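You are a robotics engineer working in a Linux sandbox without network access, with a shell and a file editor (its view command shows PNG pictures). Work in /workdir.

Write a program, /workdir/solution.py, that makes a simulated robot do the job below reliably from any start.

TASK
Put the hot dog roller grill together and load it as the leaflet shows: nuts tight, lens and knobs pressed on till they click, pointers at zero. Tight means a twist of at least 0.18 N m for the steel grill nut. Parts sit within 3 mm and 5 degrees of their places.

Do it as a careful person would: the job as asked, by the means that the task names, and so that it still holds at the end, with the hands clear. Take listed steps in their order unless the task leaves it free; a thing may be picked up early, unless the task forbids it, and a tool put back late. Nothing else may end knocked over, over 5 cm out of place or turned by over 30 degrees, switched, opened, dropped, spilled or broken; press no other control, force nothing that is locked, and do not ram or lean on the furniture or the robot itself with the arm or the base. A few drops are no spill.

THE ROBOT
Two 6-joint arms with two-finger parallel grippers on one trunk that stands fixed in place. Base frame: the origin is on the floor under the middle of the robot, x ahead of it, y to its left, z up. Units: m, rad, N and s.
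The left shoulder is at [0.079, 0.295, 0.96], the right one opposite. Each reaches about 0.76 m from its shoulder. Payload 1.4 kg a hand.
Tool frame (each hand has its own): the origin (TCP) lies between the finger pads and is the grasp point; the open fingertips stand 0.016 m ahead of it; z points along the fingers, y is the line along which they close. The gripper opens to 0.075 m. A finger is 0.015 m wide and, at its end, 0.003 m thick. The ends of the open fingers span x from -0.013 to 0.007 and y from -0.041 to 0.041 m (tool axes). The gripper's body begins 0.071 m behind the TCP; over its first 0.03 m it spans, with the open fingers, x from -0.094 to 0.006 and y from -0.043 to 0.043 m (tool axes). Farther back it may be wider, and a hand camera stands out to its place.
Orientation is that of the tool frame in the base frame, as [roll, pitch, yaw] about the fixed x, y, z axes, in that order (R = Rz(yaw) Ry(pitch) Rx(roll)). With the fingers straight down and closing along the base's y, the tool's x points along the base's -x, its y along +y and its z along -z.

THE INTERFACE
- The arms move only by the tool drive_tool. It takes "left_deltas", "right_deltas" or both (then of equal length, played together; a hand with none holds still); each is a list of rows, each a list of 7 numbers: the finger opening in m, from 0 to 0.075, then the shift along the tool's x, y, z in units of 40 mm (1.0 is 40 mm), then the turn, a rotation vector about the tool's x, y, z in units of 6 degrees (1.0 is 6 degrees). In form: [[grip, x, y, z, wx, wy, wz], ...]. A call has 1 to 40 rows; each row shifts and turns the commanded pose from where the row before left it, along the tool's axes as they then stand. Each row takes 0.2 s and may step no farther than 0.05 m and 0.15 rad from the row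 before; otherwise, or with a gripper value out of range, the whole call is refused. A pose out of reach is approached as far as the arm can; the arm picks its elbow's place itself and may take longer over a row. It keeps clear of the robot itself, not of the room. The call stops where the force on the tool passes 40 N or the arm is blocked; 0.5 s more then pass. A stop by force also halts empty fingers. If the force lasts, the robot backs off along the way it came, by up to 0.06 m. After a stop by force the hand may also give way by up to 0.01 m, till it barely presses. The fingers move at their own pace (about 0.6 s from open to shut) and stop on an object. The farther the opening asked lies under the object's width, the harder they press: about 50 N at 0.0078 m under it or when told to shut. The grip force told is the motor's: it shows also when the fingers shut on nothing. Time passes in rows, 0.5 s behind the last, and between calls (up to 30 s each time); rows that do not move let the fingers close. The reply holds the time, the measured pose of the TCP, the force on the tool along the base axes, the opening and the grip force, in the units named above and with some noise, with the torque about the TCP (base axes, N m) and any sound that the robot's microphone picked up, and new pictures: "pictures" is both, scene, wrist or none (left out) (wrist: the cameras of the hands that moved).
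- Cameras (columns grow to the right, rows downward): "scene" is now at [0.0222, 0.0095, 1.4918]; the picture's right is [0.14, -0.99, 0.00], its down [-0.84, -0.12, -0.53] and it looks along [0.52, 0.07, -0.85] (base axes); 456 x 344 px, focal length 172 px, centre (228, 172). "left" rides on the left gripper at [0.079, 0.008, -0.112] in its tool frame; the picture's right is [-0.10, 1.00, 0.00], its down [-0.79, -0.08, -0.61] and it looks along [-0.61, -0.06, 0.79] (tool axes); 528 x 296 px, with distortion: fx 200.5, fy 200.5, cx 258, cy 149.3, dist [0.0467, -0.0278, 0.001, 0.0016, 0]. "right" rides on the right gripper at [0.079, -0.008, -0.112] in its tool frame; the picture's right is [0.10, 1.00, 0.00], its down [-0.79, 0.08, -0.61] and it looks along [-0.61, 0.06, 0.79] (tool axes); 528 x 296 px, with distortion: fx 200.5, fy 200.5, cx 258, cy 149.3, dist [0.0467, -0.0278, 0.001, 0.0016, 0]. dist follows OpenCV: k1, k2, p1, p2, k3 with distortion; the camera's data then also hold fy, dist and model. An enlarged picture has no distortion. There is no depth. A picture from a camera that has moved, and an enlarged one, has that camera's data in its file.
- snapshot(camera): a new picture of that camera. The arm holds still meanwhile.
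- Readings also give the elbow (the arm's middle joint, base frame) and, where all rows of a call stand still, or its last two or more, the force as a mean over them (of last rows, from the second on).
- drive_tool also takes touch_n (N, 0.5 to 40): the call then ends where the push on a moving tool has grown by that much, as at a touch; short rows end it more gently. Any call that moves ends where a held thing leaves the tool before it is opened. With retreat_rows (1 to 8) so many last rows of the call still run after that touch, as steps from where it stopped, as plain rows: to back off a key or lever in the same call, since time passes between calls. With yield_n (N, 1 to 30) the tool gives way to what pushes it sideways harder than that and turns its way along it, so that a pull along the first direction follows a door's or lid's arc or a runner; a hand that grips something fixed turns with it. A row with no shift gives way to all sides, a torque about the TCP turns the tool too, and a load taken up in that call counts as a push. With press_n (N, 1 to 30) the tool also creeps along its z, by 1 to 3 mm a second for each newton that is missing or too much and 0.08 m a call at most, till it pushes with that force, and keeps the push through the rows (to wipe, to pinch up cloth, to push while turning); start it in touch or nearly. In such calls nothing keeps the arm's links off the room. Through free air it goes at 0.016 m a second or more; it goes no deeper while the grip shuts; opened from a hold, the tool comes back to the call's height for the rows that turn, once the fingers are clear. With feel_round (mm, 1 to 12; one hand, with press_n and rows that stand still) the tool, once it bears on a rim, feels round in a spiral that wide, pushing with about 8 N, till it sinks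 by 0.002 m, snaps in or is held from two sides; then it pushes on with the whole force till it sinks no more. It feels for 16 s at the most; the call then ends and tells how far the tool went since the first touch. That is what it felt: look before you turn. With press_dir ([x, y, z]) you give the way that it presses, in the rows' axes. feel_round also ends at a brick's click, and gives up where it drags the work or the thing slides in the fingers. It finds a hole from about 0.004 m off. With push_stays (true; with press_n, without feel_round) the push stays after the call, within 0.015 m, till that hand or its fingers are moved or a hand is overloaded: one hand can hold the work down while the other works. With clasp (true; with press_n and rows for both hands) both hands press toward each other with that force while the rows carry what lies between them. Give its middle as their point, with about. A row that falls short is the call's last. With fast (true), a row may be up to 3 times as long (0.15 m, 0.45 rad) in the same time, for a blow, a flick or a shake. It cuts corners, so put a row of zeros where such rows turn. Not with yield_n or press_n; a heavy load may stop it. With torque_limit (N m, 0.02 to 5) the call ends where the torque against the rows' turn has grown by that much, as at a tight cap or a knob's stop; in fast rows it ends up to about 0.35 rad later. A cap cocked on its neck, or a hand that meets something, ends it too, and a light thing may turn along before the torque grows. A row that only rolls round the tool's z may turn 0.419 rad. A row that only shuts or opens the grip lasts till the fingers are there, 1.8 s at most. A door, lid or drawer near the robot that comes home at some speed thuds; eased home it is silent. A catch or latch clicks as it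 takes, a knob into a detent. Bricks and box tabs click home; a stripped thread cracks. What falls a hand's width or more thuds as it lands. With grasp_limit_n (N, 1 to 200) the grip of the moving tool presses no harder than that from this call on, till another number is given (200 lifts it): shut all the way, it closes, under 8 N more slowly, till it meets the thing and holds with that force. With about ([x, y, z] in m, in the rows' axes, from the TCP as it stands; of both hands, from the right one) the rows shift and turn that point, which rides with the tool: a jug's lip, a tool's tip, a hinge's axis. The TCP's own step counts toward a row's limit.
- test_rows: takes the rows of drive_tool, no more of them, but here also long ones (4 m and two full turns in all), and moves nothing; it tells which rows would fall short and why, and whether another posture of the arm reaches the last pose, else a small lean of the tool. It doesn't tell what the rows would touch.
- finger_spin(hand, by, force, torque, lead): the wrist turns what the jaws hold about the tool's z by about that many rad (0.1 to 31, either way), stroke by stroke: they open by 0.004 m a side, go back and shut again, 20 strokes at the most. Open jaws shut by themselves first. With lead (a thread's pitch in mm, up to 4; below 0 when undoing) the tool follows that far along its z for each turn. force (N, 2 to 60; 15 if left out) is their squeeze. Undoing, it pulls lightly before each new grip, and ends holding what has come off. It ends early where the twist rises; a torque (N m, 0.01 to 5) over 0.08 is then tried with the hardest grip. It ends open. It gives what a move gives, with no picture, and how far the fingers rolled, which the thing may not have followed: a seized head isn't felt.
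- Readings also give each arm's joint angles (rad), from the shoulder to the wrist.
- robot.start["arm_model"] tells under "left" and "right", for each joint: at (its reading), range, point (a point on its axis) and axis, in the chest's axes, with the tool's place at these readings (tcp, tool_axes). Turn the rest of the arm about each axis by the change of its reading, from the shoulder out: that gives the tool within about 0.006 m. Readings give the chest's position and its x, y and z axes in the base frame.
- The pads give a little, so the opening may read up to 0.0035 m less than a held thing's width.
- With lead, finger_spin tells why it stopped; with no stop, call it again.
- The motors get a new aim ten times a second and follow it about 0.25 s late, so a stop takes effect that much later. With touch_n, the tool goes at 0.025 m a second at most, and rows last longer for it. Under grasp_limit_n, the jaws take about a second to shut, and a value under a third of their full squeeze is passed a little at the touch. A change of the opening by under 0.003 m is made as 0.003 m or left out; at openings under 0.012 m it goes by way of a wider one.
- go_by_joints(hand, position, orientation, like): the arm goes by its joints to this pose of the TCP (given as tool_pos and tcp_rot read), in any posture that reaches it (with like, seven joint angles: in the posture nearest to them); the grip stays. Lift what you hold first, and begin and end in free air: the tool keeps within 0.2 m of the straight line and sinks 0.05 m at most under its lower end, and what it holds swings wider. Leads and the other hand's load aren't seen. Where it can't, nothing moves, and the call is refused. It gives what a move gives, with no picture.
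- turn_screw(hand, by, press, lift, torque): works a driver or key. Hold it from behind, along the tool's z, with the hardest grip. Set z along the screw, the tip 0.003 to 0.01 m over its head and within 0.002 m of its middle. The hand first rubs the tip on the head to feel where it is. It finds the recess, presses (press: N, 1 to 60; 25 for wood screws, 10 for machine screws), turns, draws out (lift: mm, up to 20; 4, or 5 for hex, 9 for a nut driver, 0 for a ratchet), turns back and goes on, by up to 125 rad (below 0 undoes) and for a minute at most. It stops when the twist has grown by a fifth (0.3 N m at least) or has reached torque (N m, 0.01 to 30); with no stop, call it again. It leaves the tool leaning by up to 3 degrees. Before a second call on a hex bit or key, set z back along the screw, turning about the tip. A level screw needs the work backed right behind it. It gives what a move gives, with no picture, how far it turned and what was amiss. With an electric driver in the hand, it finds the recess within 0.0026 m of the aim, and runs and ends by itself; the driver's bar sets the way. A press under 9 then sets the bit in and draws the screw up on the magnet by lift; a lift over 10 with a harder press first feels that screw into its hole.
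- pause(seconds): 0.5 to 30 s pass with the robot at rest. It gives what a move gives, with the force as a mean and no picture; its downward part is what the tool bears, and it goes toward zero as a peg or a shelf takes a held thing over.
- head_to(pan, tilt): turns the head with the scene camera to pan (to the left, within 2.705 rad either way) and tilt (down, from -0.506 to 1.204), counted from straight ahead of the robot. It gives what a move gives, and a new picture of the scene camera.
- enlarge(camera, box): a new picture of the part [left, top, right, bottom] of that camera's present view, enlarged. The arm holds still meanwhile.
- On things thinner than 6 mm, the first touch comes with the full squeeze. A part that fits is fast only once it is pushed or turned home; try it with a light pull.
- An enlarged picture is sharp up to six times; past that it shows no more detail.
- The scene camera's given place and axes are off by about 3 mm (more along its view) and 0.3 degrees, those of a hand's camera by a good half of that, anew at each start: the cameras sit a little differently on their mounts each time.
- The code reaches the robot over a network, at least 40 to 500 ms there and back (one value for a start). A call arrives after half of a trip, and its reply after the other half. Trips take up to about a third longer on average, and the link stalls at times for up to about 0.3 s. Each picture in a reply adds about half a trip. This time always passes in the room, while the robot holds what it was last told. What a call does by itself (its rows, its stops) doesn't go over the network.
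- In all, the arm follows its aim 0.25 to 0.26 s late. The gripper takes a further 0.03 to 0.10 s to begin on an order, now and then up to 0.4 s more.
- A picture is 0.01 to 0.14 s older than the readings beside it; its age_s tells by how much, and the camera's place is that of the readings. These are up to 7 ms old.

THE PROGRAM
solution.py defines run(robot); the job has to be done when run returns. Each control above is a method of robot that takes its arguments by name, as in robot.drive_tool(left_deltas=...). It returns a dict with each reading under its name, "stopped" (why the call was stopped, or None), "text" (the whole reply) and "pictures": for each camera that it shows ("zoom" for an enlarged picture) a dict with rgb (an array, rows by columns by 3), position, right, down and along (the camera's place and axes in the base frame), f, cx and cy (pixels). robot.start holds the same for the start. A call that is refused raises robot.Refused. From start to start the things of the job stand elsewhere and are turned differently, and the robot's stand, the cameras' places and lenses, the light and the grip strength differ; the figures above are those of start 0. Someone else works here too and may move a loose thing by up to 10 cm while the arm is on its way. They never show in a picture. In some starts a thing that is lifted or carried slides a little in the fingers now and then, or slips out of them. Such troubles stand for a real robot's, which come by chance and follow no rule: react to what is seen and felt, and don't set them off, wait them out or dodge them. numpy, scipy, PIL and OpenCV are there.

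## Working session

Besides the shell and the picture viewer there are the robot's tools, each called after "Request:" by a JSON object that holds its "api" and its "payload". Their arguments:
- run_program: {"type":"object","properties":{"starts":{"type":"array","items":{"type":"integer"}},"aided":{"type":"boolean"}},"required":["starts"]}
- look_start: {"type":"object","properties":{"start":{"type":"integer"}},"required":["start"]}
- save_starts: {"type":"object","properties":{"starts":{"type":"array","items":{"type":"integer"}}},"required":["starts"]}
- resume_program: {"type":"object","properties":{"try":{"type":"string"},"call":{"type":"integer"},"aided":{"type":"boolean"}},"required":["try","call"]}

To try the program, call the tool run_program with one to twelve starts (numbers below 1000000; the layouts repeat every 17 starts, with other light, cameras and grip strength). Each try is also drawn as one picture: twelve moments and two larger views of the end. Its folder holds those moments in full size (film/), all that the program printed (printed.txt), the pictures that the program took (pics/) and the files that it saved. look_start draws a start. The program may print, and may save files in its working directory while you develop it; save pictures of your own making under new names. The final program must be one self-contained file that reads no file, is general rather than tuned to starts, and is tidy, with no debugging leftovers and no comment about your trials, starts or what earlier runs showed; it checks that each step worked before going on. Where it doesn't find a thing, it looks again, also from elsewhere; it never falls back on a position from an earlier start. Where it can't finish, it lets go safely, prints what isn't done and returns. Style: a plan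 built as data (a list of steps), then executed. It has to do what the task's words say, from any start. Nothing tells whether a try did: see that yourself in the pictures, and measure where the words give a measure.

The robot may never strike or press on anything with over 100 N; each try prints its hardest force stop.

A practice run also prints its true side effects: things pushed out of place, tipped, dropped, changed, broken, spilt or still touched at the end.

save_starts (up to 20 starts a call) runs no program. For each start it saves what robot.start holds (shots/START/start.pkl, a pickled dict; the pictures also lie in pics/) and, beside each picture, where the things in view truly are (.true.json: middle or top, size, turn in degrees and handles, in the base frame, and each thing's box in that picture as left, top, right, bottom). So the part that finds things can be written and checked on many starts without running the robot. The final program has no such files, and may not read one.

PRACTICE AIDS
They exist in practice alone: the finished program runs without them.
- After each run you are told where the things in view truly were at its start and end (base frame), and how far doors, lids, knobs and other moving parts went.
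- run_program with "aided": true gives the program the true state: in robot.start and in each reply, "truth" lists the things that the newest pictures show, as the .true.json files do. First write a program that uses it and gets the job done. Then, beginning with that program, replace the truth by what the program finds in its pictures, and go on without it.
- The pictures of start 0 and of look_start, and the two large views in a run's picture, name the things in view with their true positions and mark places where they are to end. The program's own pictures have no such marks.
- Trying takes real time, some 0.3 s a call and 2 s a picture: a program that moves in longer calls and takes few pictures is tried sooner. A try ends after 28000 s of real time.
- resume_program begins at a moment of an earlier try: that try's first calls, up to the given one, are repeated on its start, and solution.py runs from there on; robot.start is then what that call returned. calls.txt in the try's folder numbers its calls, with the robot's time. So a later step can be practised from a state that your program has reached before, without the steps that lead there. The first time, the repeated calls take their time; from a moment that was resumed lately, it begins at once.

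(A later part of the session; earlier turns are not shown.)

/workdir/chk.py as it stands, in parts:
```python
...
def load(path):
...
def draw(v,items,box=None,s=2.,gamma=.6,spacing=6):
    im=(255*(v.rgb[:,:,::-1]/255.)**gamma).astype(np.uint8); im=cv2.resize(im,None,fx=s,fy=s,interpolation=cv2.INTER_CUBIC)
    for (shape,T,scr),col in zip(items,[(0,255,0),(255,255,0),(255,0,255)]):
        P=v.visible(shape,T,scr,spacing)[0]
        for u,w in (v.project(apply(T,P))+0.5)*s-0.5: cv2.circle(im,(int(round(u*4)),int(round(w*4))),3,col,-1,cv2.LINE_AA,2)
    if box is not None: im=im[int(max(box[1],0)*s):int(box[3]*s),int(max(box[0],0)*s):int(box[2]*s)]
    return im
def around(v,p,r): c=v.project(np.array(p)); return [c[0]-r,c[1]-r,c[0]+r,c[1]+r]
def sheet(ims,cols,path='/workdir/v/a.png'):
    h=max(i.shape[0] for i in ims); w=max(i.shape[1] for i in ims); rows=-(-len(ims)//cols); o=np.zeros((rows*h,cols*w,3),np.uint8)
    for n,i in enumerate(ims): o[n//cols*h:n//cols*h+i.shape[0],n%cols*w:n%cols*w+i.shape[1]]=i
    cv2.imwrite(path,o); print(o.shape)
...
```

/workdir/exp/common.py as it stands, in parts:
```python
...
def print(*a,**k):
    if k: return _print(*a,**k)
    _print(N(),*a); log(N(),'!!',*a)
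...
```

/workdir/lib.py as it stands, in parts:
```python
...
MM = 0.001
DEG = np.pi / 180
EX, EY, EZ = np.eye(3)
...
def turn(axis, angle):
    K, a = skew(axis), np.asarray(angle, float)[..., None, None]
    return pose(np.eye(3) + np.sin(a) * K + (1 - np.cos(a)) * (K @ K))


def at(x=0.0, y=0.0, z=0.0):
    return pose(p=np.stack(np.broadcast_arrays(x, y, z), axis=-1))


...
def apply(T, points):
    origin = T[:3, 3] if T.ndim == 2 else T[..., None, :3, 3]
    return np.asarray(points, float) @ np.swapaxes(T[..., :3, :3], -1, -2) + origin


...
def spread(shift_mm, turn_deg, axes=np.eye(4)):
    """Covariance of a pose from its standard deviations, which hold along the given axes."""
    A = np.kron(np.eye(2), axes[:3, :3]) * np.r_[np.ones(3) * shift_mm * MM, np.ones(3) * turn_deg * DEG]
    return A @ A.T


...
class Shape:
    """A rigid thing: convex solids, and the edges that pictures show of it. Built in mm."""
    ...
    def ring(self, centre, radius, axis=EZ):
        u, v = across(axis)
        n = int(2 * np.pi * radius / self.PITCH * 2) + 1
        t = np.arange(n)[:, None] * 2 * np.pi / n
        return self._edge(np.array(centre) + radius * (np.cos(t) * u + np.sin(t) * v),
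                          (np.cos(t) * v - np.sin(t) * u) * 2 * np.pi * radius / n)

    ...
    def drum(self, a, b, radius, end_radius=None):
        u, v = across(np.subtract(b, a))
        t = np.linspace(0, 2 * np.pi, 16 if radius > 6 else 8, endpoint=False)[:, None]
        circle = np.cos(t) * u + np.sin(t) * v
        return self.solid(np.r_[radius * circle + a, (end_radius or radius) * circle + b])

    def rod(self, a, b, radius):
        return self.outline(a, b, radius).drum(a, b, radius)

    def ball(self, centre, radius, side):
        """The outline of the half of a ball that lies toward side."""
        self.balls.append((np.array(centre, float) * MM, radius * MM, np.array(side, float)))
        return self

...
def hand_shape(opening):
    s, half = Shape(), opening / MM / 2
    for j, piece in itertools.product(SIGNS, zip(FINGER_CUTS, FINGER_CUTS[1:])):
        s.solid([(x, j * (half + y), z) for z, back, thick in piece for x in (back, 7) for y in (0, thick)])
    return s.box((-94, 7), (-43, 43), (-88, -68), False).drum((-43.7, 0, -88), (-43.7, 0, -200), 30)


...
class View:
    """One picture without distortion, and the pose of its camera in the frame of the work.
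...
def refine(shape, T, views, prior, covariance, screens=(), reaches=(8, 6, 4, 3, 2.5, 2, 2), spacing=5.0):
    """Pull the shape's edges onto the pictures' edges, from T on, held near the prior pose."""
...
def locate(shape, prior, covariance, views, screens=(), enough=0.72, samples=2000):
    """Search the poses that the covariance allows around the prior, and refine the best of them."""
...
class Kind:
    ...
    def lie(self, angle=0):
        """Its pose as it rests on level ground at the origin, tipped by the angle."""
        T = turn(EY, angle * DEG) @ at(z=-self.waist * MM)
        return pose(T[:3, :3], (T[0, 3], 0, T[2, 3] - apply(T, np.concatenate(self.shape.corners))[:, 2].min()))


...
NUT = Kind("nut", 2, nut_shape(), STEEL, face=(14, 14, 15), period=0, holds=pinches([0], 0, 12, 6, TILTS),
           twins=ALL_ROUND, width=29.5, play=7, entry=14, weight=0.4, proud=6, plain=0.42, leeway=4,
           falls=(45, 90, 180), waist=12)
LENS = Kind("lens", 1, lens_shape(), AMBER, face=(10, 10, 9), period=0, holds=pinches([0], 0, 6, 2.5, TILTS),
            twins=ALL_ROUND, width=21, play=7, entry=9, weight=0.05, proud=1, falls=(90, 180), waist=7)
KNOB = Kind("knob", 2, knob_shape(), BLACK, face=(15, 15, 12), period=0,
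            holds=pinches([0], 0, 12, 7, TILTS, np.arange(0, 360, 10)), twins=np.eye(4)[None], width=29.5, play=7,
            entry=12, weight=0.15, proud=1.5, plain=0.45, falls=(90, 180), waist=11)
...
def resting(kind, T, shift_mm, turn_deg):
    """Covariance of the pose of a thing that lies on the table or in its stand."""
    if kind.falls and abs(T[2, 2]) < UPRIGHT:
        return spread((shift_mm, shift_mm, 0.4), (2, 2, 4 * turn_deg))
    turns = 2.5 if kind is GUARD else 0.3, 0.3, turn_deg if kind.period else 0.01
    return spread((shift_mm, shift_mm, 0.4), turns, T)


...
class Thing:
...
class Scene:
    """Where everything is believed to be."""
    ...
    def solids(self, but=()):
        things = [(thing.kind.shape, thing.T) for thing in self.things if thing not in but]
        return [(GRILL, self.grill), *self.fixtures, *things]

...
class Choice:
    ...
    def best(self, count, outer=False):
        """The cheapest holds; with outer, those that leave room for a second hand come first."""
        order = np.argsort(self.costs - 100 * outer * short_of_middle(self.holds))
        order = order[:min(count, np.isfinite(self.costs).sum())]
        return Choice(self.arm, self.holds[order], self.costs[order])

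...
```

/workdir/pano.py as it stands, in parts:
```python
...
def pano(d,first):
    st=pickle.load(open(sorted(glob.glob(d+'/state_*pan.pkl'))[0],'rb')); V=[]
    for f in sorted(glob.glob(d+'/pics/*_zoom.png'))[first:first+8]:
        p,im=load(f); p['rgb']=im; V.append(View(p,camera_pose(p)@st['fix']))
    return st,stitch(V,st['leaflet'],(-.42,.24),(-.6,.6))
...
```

Request:
{"api": "run_program", "payload": {"starts": [0,3,7,10]}}

```text
start 0: the program ran to its end; ended at 379 s after 199 calls; force stops 0; side effects: none; picture: runs/026_start0/film.png
truly, at the start (base frame, m): roller grill middle [0.57, 0.015, 0.795], turned -90.0 degrees; black drip pan middle [0.71, -0.352, 0.748], turned -79.0 degrees; grill roller middle [0.462, 0.427, 0.76], turned 2.0 degrees; grill roller middle [0.463, 0.377, 0.76], turned 2.0 degrees; grill roller middle [0.465, 0.327, 0.76], turned 2.0 degrees; grill roller middle [0.467, 0.277, 0.76], turned 2.0 degrees; grill roller middle [0.468, 0.226, 0.76], turned 2.0 degrees; axle cover middle [0.644, 0.315, 0.746], turned -6.0 degrees; axle cover middle [0.768, 0.318, 0.746], turned 57.0 degrees; splash guard middle [0.475, -0.403, 0.782], turned -7.0 degrees; smoked wiener middle [0.468, -0.173, 0.756], turned 0.0 degrees; smoked wiener middle [0.468, -0.223, 0.756], turned 0.0 degrees; smoked wiener middle [0.468, -0.277, 0.756], turned 0.0 degrees; smoked wiener middle [0.468, -0.323, 0.756], turned 0.0 degrees; steel grill nut middle [0.425, 0.138, 0.749], turned -26.0 degrees; grill knob middle [0.367, 0.066, 0.751], turned -109.0 degrees
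truly, at the end (base frame, m): roller grill middle [0.57, 0.015, 0.795], turned -90.0 degrees; black drip pan middle [0.71, -0.352, 0.748], turned -79.0 degrees; grill roller middle [0.462, 0.427, 0.76], turned 2.0 degrees; grill roller middle [0.463, 0.377, 0.76], turned 2.0 degrees; grill roller middle [0.465, 0.327, 0.76], turned 2.0 degrees; grill roller middle [0.467, 0.277, 0.76], turned 2.0 degrees; grill roller middle [0.468, 0.226, 0.76], turned 2.0 degrees; axle cover middle [0.64, 0.278, 0.746], turned -150.0 degrees; axle cover middle [0.768, 0.318, 0.746], turned 57.0 degrees; splash guard middle [0.487, -0.348, 0.759], turned -4.0 degrees; smoked wiener middle [0.468, -0.173, 0.756], turned 0.0 degrees; smoked wiener middle [0.468, -0.223, 0.756], turned 0.0 degrees; smoked wiener middle [0.468, -0.276, 0.756], turned 0.0 degrees; smoked wiener middle [0.468, -0.323, 0.756], turned 0.0 degrees; steel grill nut middle [0.424, 0.087, 0.752], turned 53.0 degrees; grill knob middle [0.367, 0.066, 0.751], turned -109.0 degrees
#15 [1, 4, 2, 5, 2, 2, 1, 1]
#31 drop nut [425.8 -41.2 789.9] tipped 20
#40 no place
#70 drop lens [419.6 31.4 796.1] tipped 30
#83 drop nut [438.9 113.1 792.7] tipped 14
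#94 no place
#117 novel 0.97 [405.0 -26.1 739.8]
#123 novel 0.80 [413.6 75.9 739.8]
#130 novel 0.56 [423.0 -50.1 739.8]
#137 novel 0.37 [440.6 94.0 739.8]

start 3: the program ran to its end; ended at 338 s after 207 calls; force stops 0; side effects: none; picture: runs/026_start3/film.png
truly, at the start (base frame, m): roller grill middle [0.569, -0.035, 0.795], turned -90.0 degrees; black drip pan middle [0.753, -0.339, 0.748], turned 167.0 degrees; grill roller middle [0.474, 0.353, 0.76], turned -2.0 degrees; grill roller middle [0.472, 0.303, 0.76], turned -2.0 degrees; grill roller middle [0.47, 0.253, 0.76], turned -2.0 degrees; grill roller middle [0.469, 0.203, 0.76], turned -2.0 degrees; grill roller middle [0.467, 0.152, 0.76], turned -2.0 degrees; axle cover middle [0.649, 0.364, 0.746], turned 173.0 degrees; axle cover middle [0.773, 0.347, 0.746], turned 77.0 degrees; splash guard middle [0.482, -0.463, 0.782], turned 1.0 degrees; smoked wiener middle [0.475, -0.217, 0.756], turned 2.0 degrees; smoked wiener middle [0.476, -0.267, 0.756], turned 2.0 degrees; smoked wiener middle [0.478, -0.32, 0.756], turned 2.0 degrees; smoked wiener middle [0.48, -0.367, 0.756], turned 2.0 degrees; steel grill nut middle [0.4, 0.088, 0.749], turned -24.0 degrees; grill knob middle [0.43, 0.03, 0.751], turned -86.0 degrees
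truly, at the end (base frame, m): roller grill middle [0.569, -0.035, 0.795], turned -90.0 degrees; black drip pan middle [0.753, -0.339, 0.748], turned 167.0 degrees; grill roller middle [0.474, 0.353, 0.76], turned -2.0 degrees; grill roller middle [0.472, 0.303, 0.76], turned -2.0 degrees; grill roller middle [0.47, 0.253, 0.76], turned -2.0 degrees; grill roller middle [0.469, 0.203, 0.76], turned -2.0 degrees; grill roller middle [0.467, 0.152, 0.76], turned -2.0 degrees; axle cover middle [0.649, 0.364, 0.746], turned 173.0 degrees; axle cover middle [0.437, 0.055, 0.758], turned -5.0 degrees; splash guard middle [0.491, -0.457, 0.762], turned 1.0 degrees; smoked wiener middle [0.475, -0.217, 0.756], turned 2.0 degrees; smoked wiener middle [0.476, -0.267, 0.756], turned 2.0 degrees; smoked wiener middle [0.478, -0.32, 0.756], turned 2.0 degrees; smoked wiener middle [0.48, -0.367, 0.756], turned 2.0 degrees; steel grill nut middle [0.39, 0.082, 0.749], turned -7.0 degrees; grill knob middle [0.444, -0.026, 0.751], turned 112.0 degrees
#15 [1, 4, 2, 5, 2, 2, 1, 1]
#30 no place
#50 drop knob [403.2 -73.9 792.4] tipped 49
#60 no place
#79 no place
#99 drop knob [424.5 14.0 792.1] tipped 25
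#112 novel 0.99 [396.4 -60.5 739.8]
#118 novel 0.97 [432.5 -21.6 739.8]
#124 novel 0.55 [426.4 -57.5 739.8]
#130 novel 0.37 [375.6 59.5 739.7]
#147 novel 0.35 [450.6 38.4 739.9]
#153 novel 0.32 [393.4 -90.5 739.8]

start 7: the program ran to its end; ended at 353 s after 216 calls; force stops 0; side effects: none; picture: runs/026_start7/film.png
truly, at the start (base frame, m): roller grill middle [0.57, 0.015, 0.795], turned -90.0 degrees; black drip pan middle [0.678, -0.287, 0.748], turned -165.0 degrees; grill roller middle [0.477, 0.396, 0.76], turned -1.0 degrees; grill roller middle [0.476, 0.346, 0.76], turned -1.0 degrees; grill roller middle [0.475, 0.296, 0.76], turned -1.0 degrees; grill roller middle [0.475, 0.246, 0.76], turned -1.0 degrees; grill roller middle [0.474, 0.194, 0.76], turned -1.0 degrees; axle cover middle [0.635, 0.252, 0.746], turned 9.0 degrees; axle cover middle [0.744, 0.392, 0.746], turned -163.0 degrees; splash guard middle [0.454, -0.39, 0.782], turned 4.0 degrees; smoked wiener middle [0.445, -0.169, 0.756], turned 0.0 degrees; smoked wiener middle [0.445, -0.219, 0.756], turned 0.0 degrees; smoked wiener middle [0.445, -0.272, 0.756], turned 0.0 degrees; smoked wiener middle [0.445, -0.319, 0.756], turned 0.0 degrees; steel grill nut middle [0.409, 0.143, 0.749], turned -99.0 degrees; grill knob middle [0.402, 0.078, 0.751], turned 98.0 degrees
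truly, at the end (base frame, m): roller grill middle [0.57, 0.015, 0.795], turned -90.0 degrees; black drip pan middle [0.678, -0.287, 0.748], turned -165.0 degrees; grill roller middle [0.477, 0.396, 0.76], turned -1.0 degrees; grill roller middle [0.476, 0.346, 0.76], turned -1.0 degrees; grill roller middle [0.475, 0.296, 0.76], turned -1.0 degrees; grill roller middle [0.475, 0.246, 0.76], turned -1.0 degrees; grill roller middle [0.474, 0.194, 0.76], turned -1.0 degrees; axle cover middle [0.658, 0.284, 0.746], turned 44.0 degrees; axle cover middle [0.744, 0.392, 0.746], turned -163.0 degrees; splash guard middle [0.463, -0.339, 0.759], turned 0.0 degrees; smoked wiener middle [0.445, -0.169, 0.756], turned 0.0 degrees; smoked wiener middle [0.445, -0.219, 0.756], turned 0.0 degrees; smoked wiener middle [0.445, -0.272, 0.756], turned 0.0 degrees; smoked wiener middle [0.445, -0.319, 0.756], turned 0.0 degrees; steel grill nut middle [0.407, 0.141, 0.749], turned -120.0 degrees; grill knob middle [0.402, 0.078, 0.751], turned 98.0 degrees
#15 [1, 4, 2, 5, 2, 2, 1, 1]
#32 drop nut [422.8 -27.1 790.1] tipped 14
#41 no place
#69 no place
#89 no place
#107 no place
#130 novel 0.79 [454.9 -49.9 740.0]
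#136 novel 0.69 [424.9 -50.6 739.9]
#142 novel 0.35 [455.7 -85.9 739.9]
#148 novel 0.31 [411.9 -8.9 739.9]

start 10: the program ran to its end; ended at 319 s after 200 calls; force stops 0; side effects: none; picture: runs/026_start10/film.png
truly, at the start (base frame, m): roller grill middle [0.57, 0.015, 0.795], turned -90.0 degrees; black drip pan middle [0.734, -0.371, 0.748], turned 57.0 degrees; grill roller middle [0.49, 0.433, 0.76], turned -6.0 degrees; grill roller middle [0.484, 0.383, 0.76], turned -6.0 degrees; grill roller middle [0.479, 0.333, 0.76], turned -6.0 degrees; grill roller middle [0.473, 0.284, 0.76], turned -6.0 degrees; grill roller middle [0.468, 0.232, 0.76], turned -6.0 degrees; axle cover middle [0.7, 0.452, 0.746], turned -71.0 degrees; axle cover middle [0.7, 0.307, 0.746], turned -123.0 degrees; splash guard middle [0.478, -0.389, 0.782], turned -4.0 degrees; smoked wiener middle [0.485, -0.169, 0.756], turned -1.0 degrees; smoked wiener middle [0.484, -0.219, 0.756], turned -1.0 degrees; smoked wiener middle [0.483, -0.272, 0.756], turned -1.0 degrees; smoked wiener middle [0.483, -0.319, 0.756], turned -1.0 degrees; steel grill nut middle [0.363, 0.164, 0.749], turned -26.0 degrees; grill knob middle [0.43, 0.023, 0.751], turned -82.0 degrees
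truly, at the end (base frame, m): roller grill middle [0.57, 0.015, 0.795], turned -90.0 degrees; black drip pan middle [0.734, -0.371, 0.748], turned 57.0 degrees; grill roller middle [0.49, 0.433, 0.76], turned -6.0 degrees; grill roller middle [0.484, 0.383, 0.76], turned -6.0 degrees; grill roller middle [0.479, 0.333, 0.76], turned -6.0 degrees; grill roller middle [0.473, 0.284, 0.76], turned -6.0 degrees; grill roller middle [0.468, 0.232, 0.76], turned -6.0 degrees; axle cover middle [0.691, 0.39, 0.746], turned -108.0 degrees; axle cover middle [0.7, 0.307, 0.746], turned -123.0 degrees; splash guard middle [0.495, -0.341, 0.758], turned -1.0 degrees; smoked wiener middle [0.485, -0.169, 0.756], turned -1.0 degrees; smoked wiener middle [0.484, -0.219, 0.756], turned -1.0 degrees; smoked wiener middle [0.483, -0.272, 0.756], turned -1.0 degrees; smoked wiener middle [0.483, -0.319, 0.756], turned -1.0 degrees; steel grill nut middle [0.362, 0.159, 0.749], turned -6.0 degrees; grill knob middle [0.429, 0.024, 0.751], turned -84.0 degrees
#15 [1, 4, 2, 5, 2, 2, 1, 1]
#32 drop nut [429.4 -111.5 791.5] tipped 15
#41 no place
#70 drop lens [408.3 126.1 794.6] tipped 49
#80 no place
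#100 no place
#123 novel 0.89 [413.4 187.4 739.8]
#129 novel 0.85 [434.8 -132.9 739.9]
#136 novel 0.33 [353.1 130.4 739.8]
```

```bash
cd /workdir && cat > /tmp/t2.py <<'E'
import sys,time; sys.path.insert(0,'/workdir')
from chk import *
ims=[]
for s in (0,3,7,10):
    d=f'/workdir/runs/026_start{s}'; im=cv2.imread(d+'/pano1.png')[290:620,150:1050]; ims.append(im)
sheet(ims,2)
ims=[]
for s in (0,3,7,10):
    d=f'/workdir/runs/026_start{s}'
    for f in sorted(glob.glob(d+'/z_*.jpg')): ims.append(cv2.imread(f))
sheet(ims,4,'/workdir/v/b.png')
E
python3 /tmp/t2.py
```

```text
(660, 1800, 3)
(688, 1824, 3)
```

View /workdir/v/a.png

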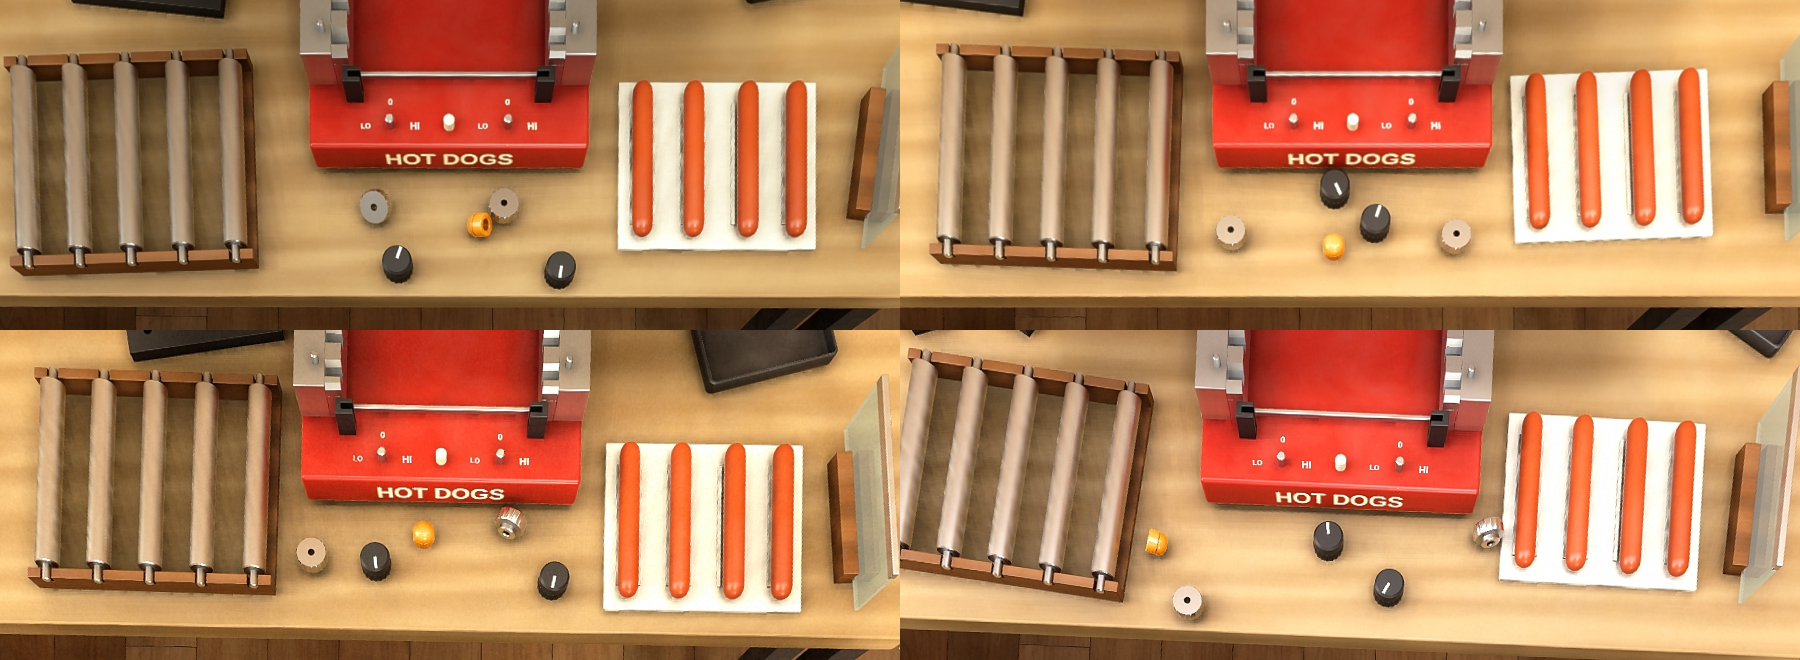

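View /workdir/v/b.png

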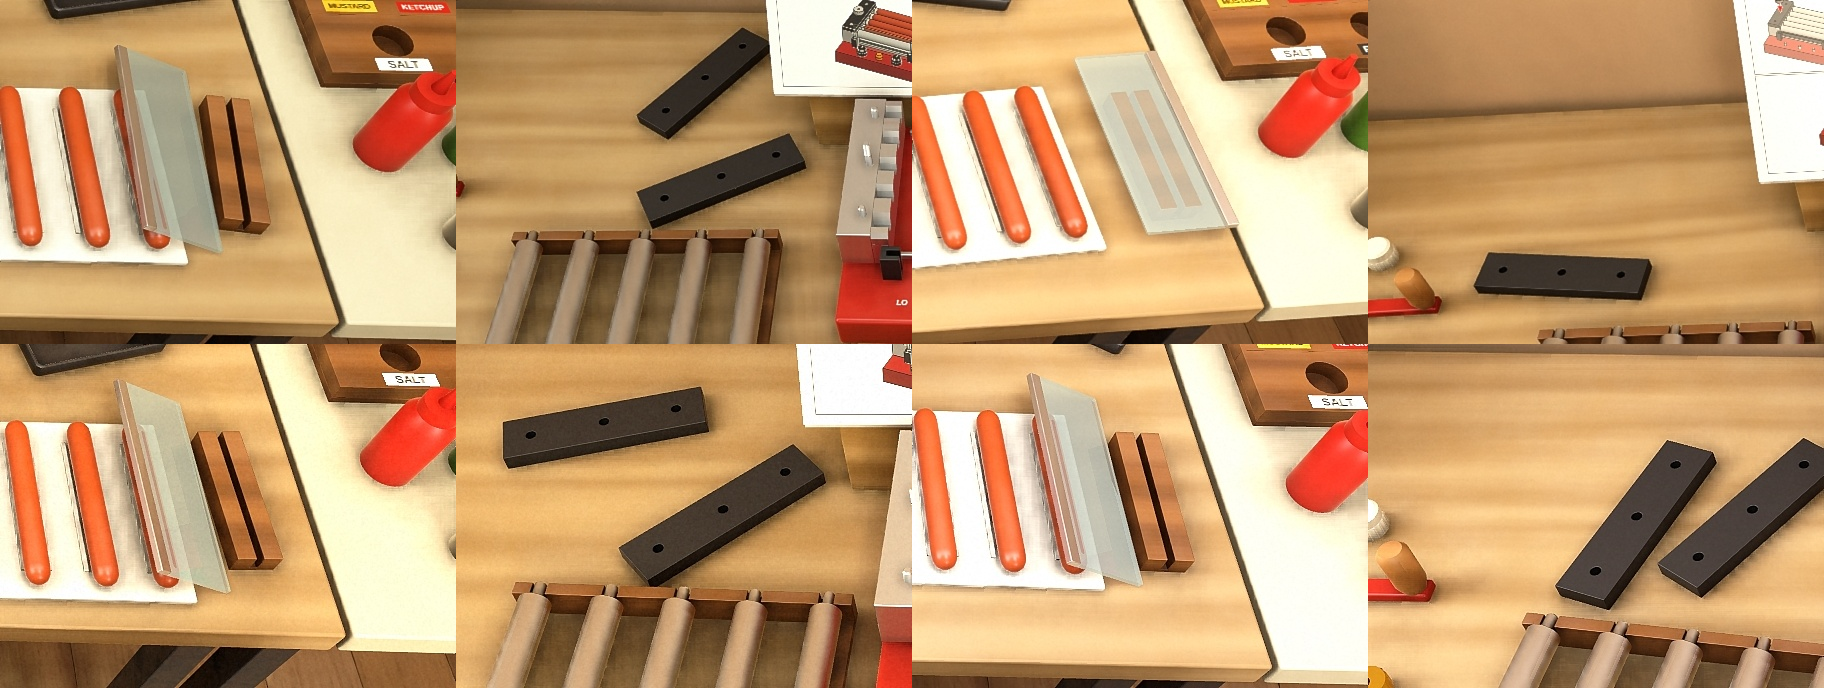

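```bash
cd /workdir && cat > fallfit.py <<'E'
import sys,time; sys.path.insert(0,'/workdir')
from chk import *
CASES=[(0,0,LENS),(0,1,NUT),(0,2,NUT),(3,0,KNOB),(3,1,KNOB),(7,0,NUT),(7,1,NUT),(10,0,LENS),(10,1,NUT),(10,2,NUT)]
def scene_of(st):
    sc=Scene(st['grill'],st['leaflet']); sc.fixtures+=[(K[n].stand,T) for n,T in st['fixtures']]; sc.things=[Thing(K[n],*r) for n,*r in st['things']]; return sc
def case(s,i):
    d=f'/workdir/runs/026_start{s}'; D=pickle.load(open(d+'/falls.pkl','rb')); sc=scene_of(pickle.load(open(glob.glob(d+'/state_*pano.pkl')[0],'rb')))
    _,p,vs=D['out'][i]; views=[]
    for pic_,cam,tool,w in vs:
        v=View(pic_,cam); v.screens=[(hand_shape(w),tool,2*MM)]; views.append(v)
    return p,views,[(s,T,.5*MM) for s,T in sc.solids()],sc
def inspect(kind,views,p,scr):
    fits=[]
    for tipped in (0,*kind.falls):
        for yaw in range(0,360 if tipped%180 else 1,30):
            T=at(*p)@turn(EZ,yaw*DEG)@kind.lie(tipped); f=locate(kind.shape,T,resting(kind,T,6,4),views,scr,samples=600); fits.append((f.share,tipped,f))
    return sorted(fits,key=lambda f:-f[0])
if __name__=='__main__':
    ims=[]
    for s,i,kind in CASES:
        p,views,scr,sc=case(s,i); t=time.time(); R=inspect(kind,views[1:],p,scr); best={}
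        for sh,tp,f in R: best.setdefault(tp,round(float(sh),2))
        T=R[0][2].T; print(s,i,kind.name,best,'tip',round(np.arccos(T[2,2])/DEG),'off',((apply(T,(0,0,kind.waist*MM))-p)*1e3).round(1),round(time.time()-t,1))
        ims+=[cv2.resize(draw(v,[(kind.shape,T,scr)],[114,0,414,296],1.,1.),None,fx=1,fy=1) for v in views[1:]]
    sheet(ims,6)
E
python3 fallfit.py
```

```text
0 0 lens {90: 0.46, 0: 0.38, 180: 0.31} tip 90 off [ 2.5 10.6 10.9] 2.7
0 1 nut {45: 0.54, 0: 0.29, 90: 0.23, 180: 0.15} tip 43 off [11.   9.2 14.5] 5.9
0 2 nut {0: 0.49, 45: 0.29, 180: 0.25, 90: 0.21} tip 0 off [ 2.8 10.1 11.8] 5.8
3 0 knob {0: 0.6, 180: 0.29, 90: 0.26} tip 0 off [5.9 0.2 9. ] 3.5
3 1 knob {0: 0.69, 180: 0.34, 90: 0.27} tip 0 off [ 3.3  0.7 10.2] 3.5
7 0 nut {90: 0.49, 45: 0.26, 0: 0.25, 180: 0.18} tip 89 off [-14.5  -0.1  14.2] 5.8
7 1 nut {90: 0.41, 45: 0.27, 0: 0.2, 180: 0.18} tip 91 off [15.   1.4 13.8] 5.8
10 0 lens {90: 0.35, 0: 0.34, 180: 0.24} tip 91 off [ 6.   7.6 10.3] 2.5
10 1 nut {90: 0.49, 45: 0.32, 0: 0.21, 180: 0.2} tip 89 off [ 9.5 -1.3 14.4] 5.7
10 2 nut {45: 0.19, 90: 0.18, 180: 0.16, 0: 0.11} tip 45 off [-2.7 24.3 14.3] 5.7
(1184, 1800, 3)
```

View /workdir/v/a.png

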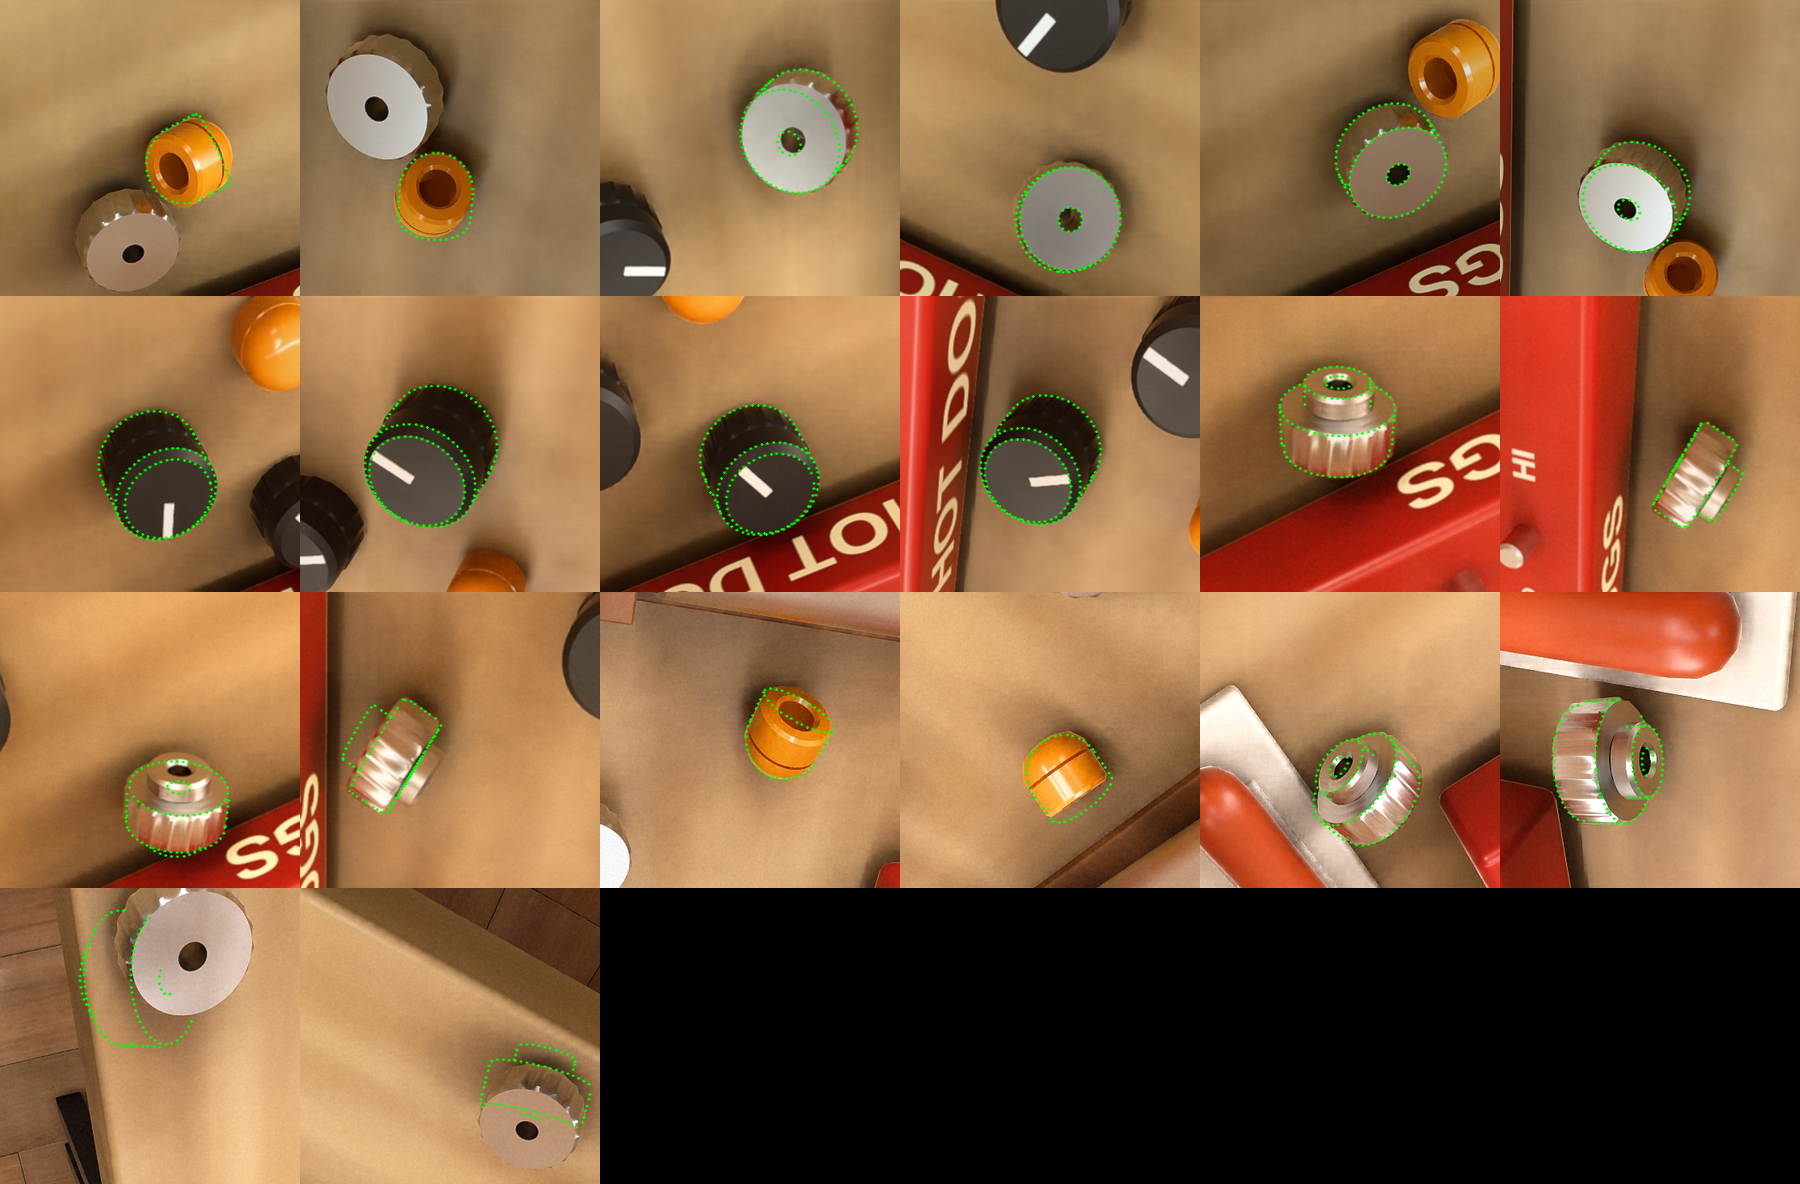

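```bash
cd /workdir && cat > /tmp/t2.py <<'E'
import sys,time; sys.path.insert(0,'/workdir')
from fallfit import *
def mk(rb,rf,zc,zg=None):
    s=Shape().rod((0,0,zc),(0,0,9),10.65).ring((0,0,zc),10.65).ball((0,0,9),10.65,EZ).ring((0,0,0),rb).ring((0,0,0),rf).drum((0,0,0),(0,0,zc+.01),rf,10.65)
    if zg: s.ring((0,0,zg),10.6)
    return s.drum((0,0,9),(0,0,15),10.3,8.5).drum((0,0,15),(0,0,19),8.5,3)
ims=[]
for s,i in ((0,0),(10,0)):
    p,views,scr,sc=case(s,i); sh=mk(5.3,9.6,1.,11); fits=[]
    for tip in (100,125):
        for yaw in range(0,360,30):
            T=at(*p)@turn(EZ,yaw*DEG)@LENS.lie(tip); fits.append(locate(sh,T,spread((6,6,1),(12,12,16)),views[1:],scr,samples=1000))
    f=max(fits,key=lambda f:f.share); print(f.share,np.arccos(f.T[2,2])/DEG,apply(f.T,(0,0,.009))*1e3)
    for v in views:
        T=refine(sh,f.T,[v],f.T,spread(1,1),scr).T
        ims.append(draw(v,[(sh,T,scr)],around(v,apply(T,(0,0,.009)),60),4.,1.,9))
sheet(ims,3)
E
python3 /tmp/t2.py
```

```text
0.5002221955454162 120.45819828372463 [408.94 -13.68 748.96]
0.5416493436268284 110.35637202865242 [419.76 192.71 747.86]
(960, 1440, 3)
```

View /workdir/v/a.png

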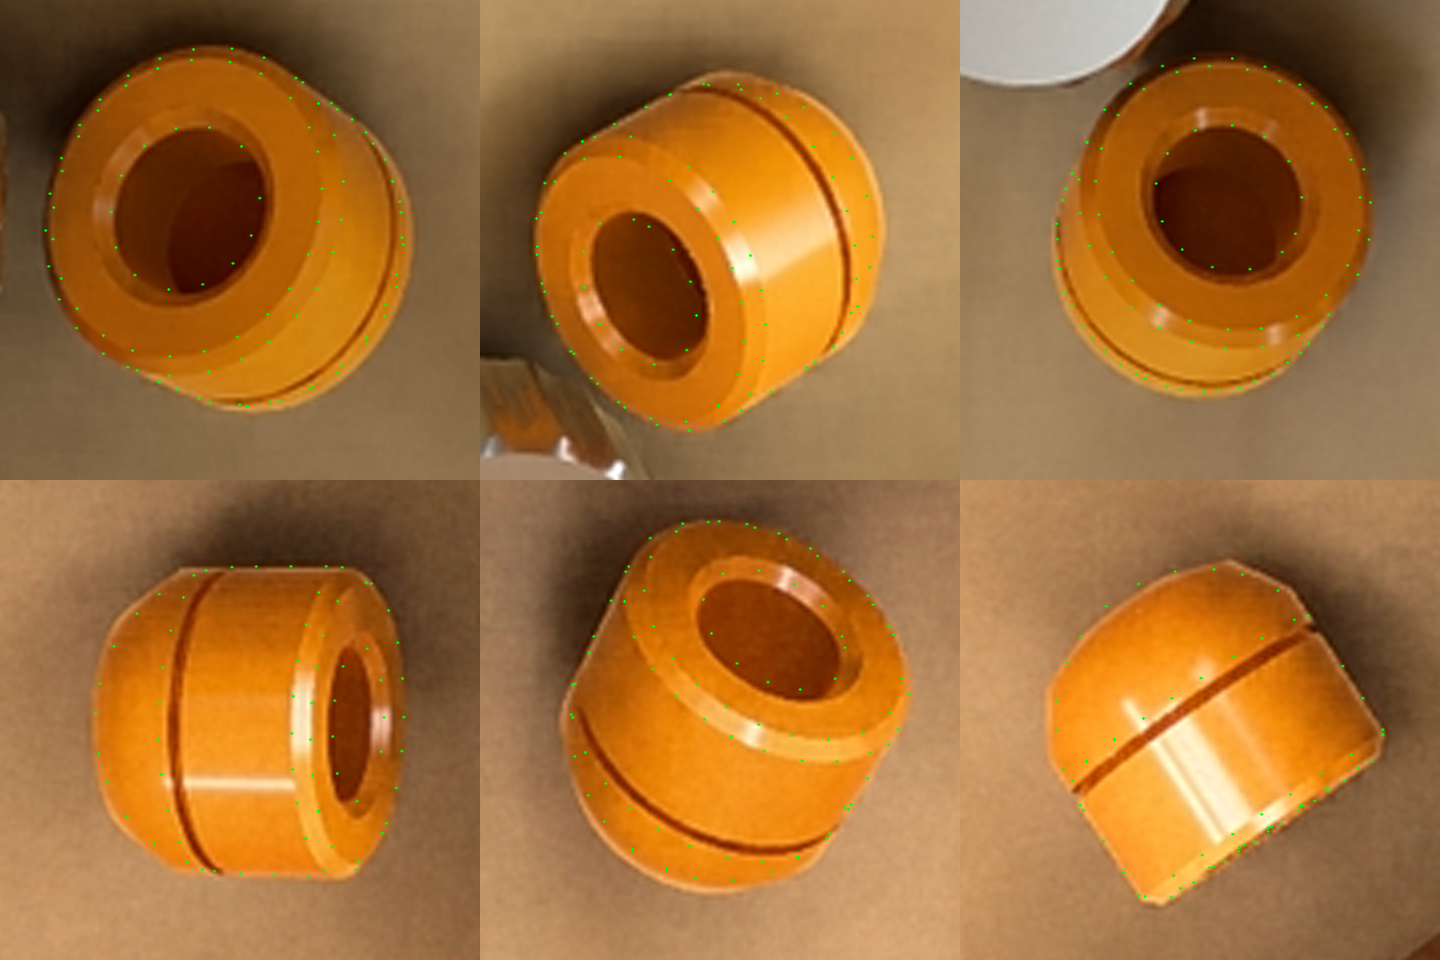

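```bash
cd /workdir && cat > /tmp/t2.py <<'E'
import sys,time; sys.path.insert(0,'/workdir')
from fallfit import *
from scipy.optimize import minimize
def mk(p):
    rb,zb,zg,z1,z2,r2,R=p; rf=R-1
    s=Shape().rod((0,0,1),(0,0,z1),R).ring((0,0,1),R).ring((0,0,zb),rb).ring((0,0,0),rf).drum((0,0,zb),(0,0,1.01),rf,R).ring((0,0,zg),R)
    return s.ring((0,0,z1),R).ring((0,0,z2),r2).drum((0,0,z1),(0,0,z2),R,r2).drum((0,0,z2),(0,0,z2+1.5),r2,2)
p0=np.array([5.1,.6,10.4,13,17,7.5,10.65]); C=[]
for s,i in ((0,0),(10,0)):
    p,views,scr,sc=case(s,i); sh=mk(p0); fits=[]
    for tip in (90,110):
        for yaw in range(0,360,30):
            T=at(*p)@turn(EZ,yaw*DEG)@LENS.lie(tip); fits.append(locate(sh,T,spread((6,6,1),(8,8,16)),views,scr,samples=1000))
    f=max(fits,key=lambda f:f.share); print(f.share,np.arccos(f.T[2,2])/DEG,apply(f.T,(0,0,.009))*1e3); C.append((views,scr,f.T))
def score(p):
    sh=mk(p); return np.mean([refine(sh,T,[v],T,spread(1.5,5),scr,(5,4,3,2,2)).share for views,scr,T in C for v in views])
best=score(p0)
for st in (.6,.3,.3,.15):
    for j in range(7):
        for sg in (1,-1):
            q=p0.copy(); q[j]+=sg*st*(.4 if j in(1,6) else 1)
            if q[1]>=1: continue
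            sc_=score(q)
            if sc_>best: best,p0=sc_,q; break
    print(p0,best)
sh=mk(p0); ims=[]
for views,scr,T0 in C:
    f=refine(sh,T0,views,T0,spread(2,8),scr); print(f.share,np.arccos(f.T[2,2])/DEG,apply(f.T,(0,0,.009))*1e3)
    for v in views:
        T=refine(sh,T0,[v],T0,spread(1.5,5),scr).T; print('  ',np.arccos(T[2,2])/DEG)
        ims.append(draw(v,[(sh,T,scr)],around(v,apply(T,(0,0,.009)),60),4.,1.,4))
sheet(ims,3)
E
python3 /tmp/t2.py
```

```text
0.47108478478167226 121.67608727093118 [408.59 -14.7  749.  ]
0.6390380679293316 110.36824381354359 [419.69 192.81 748.12]
[ 5.1   0.84 10.4  13.   17.6   7.5  10.65] 0.687435664031442
[ 5.4   0.96 10.4  13.3  17.6   7.5  10.65] 0.7016710592037589
[ 5.4   0.96 10.4  13.3  17.6   7.5  10.65] 0.7016710592037589
[ 5.25  0.96 10.4  13.3  17.6   7.5  10.65] 0.7052912349679885
0.491462190213417 121.97413203826932 [408.6  -14.75 748.97]
   121.92227227678943
   121.97884555938144
   122.74053215959165
0.6519982199807097 110.51703949522788 [419.76 192.81 748.03]
   110.61321639536143
   110.51430295651753
   112.2273700599992
(960, 1440, 3)
```

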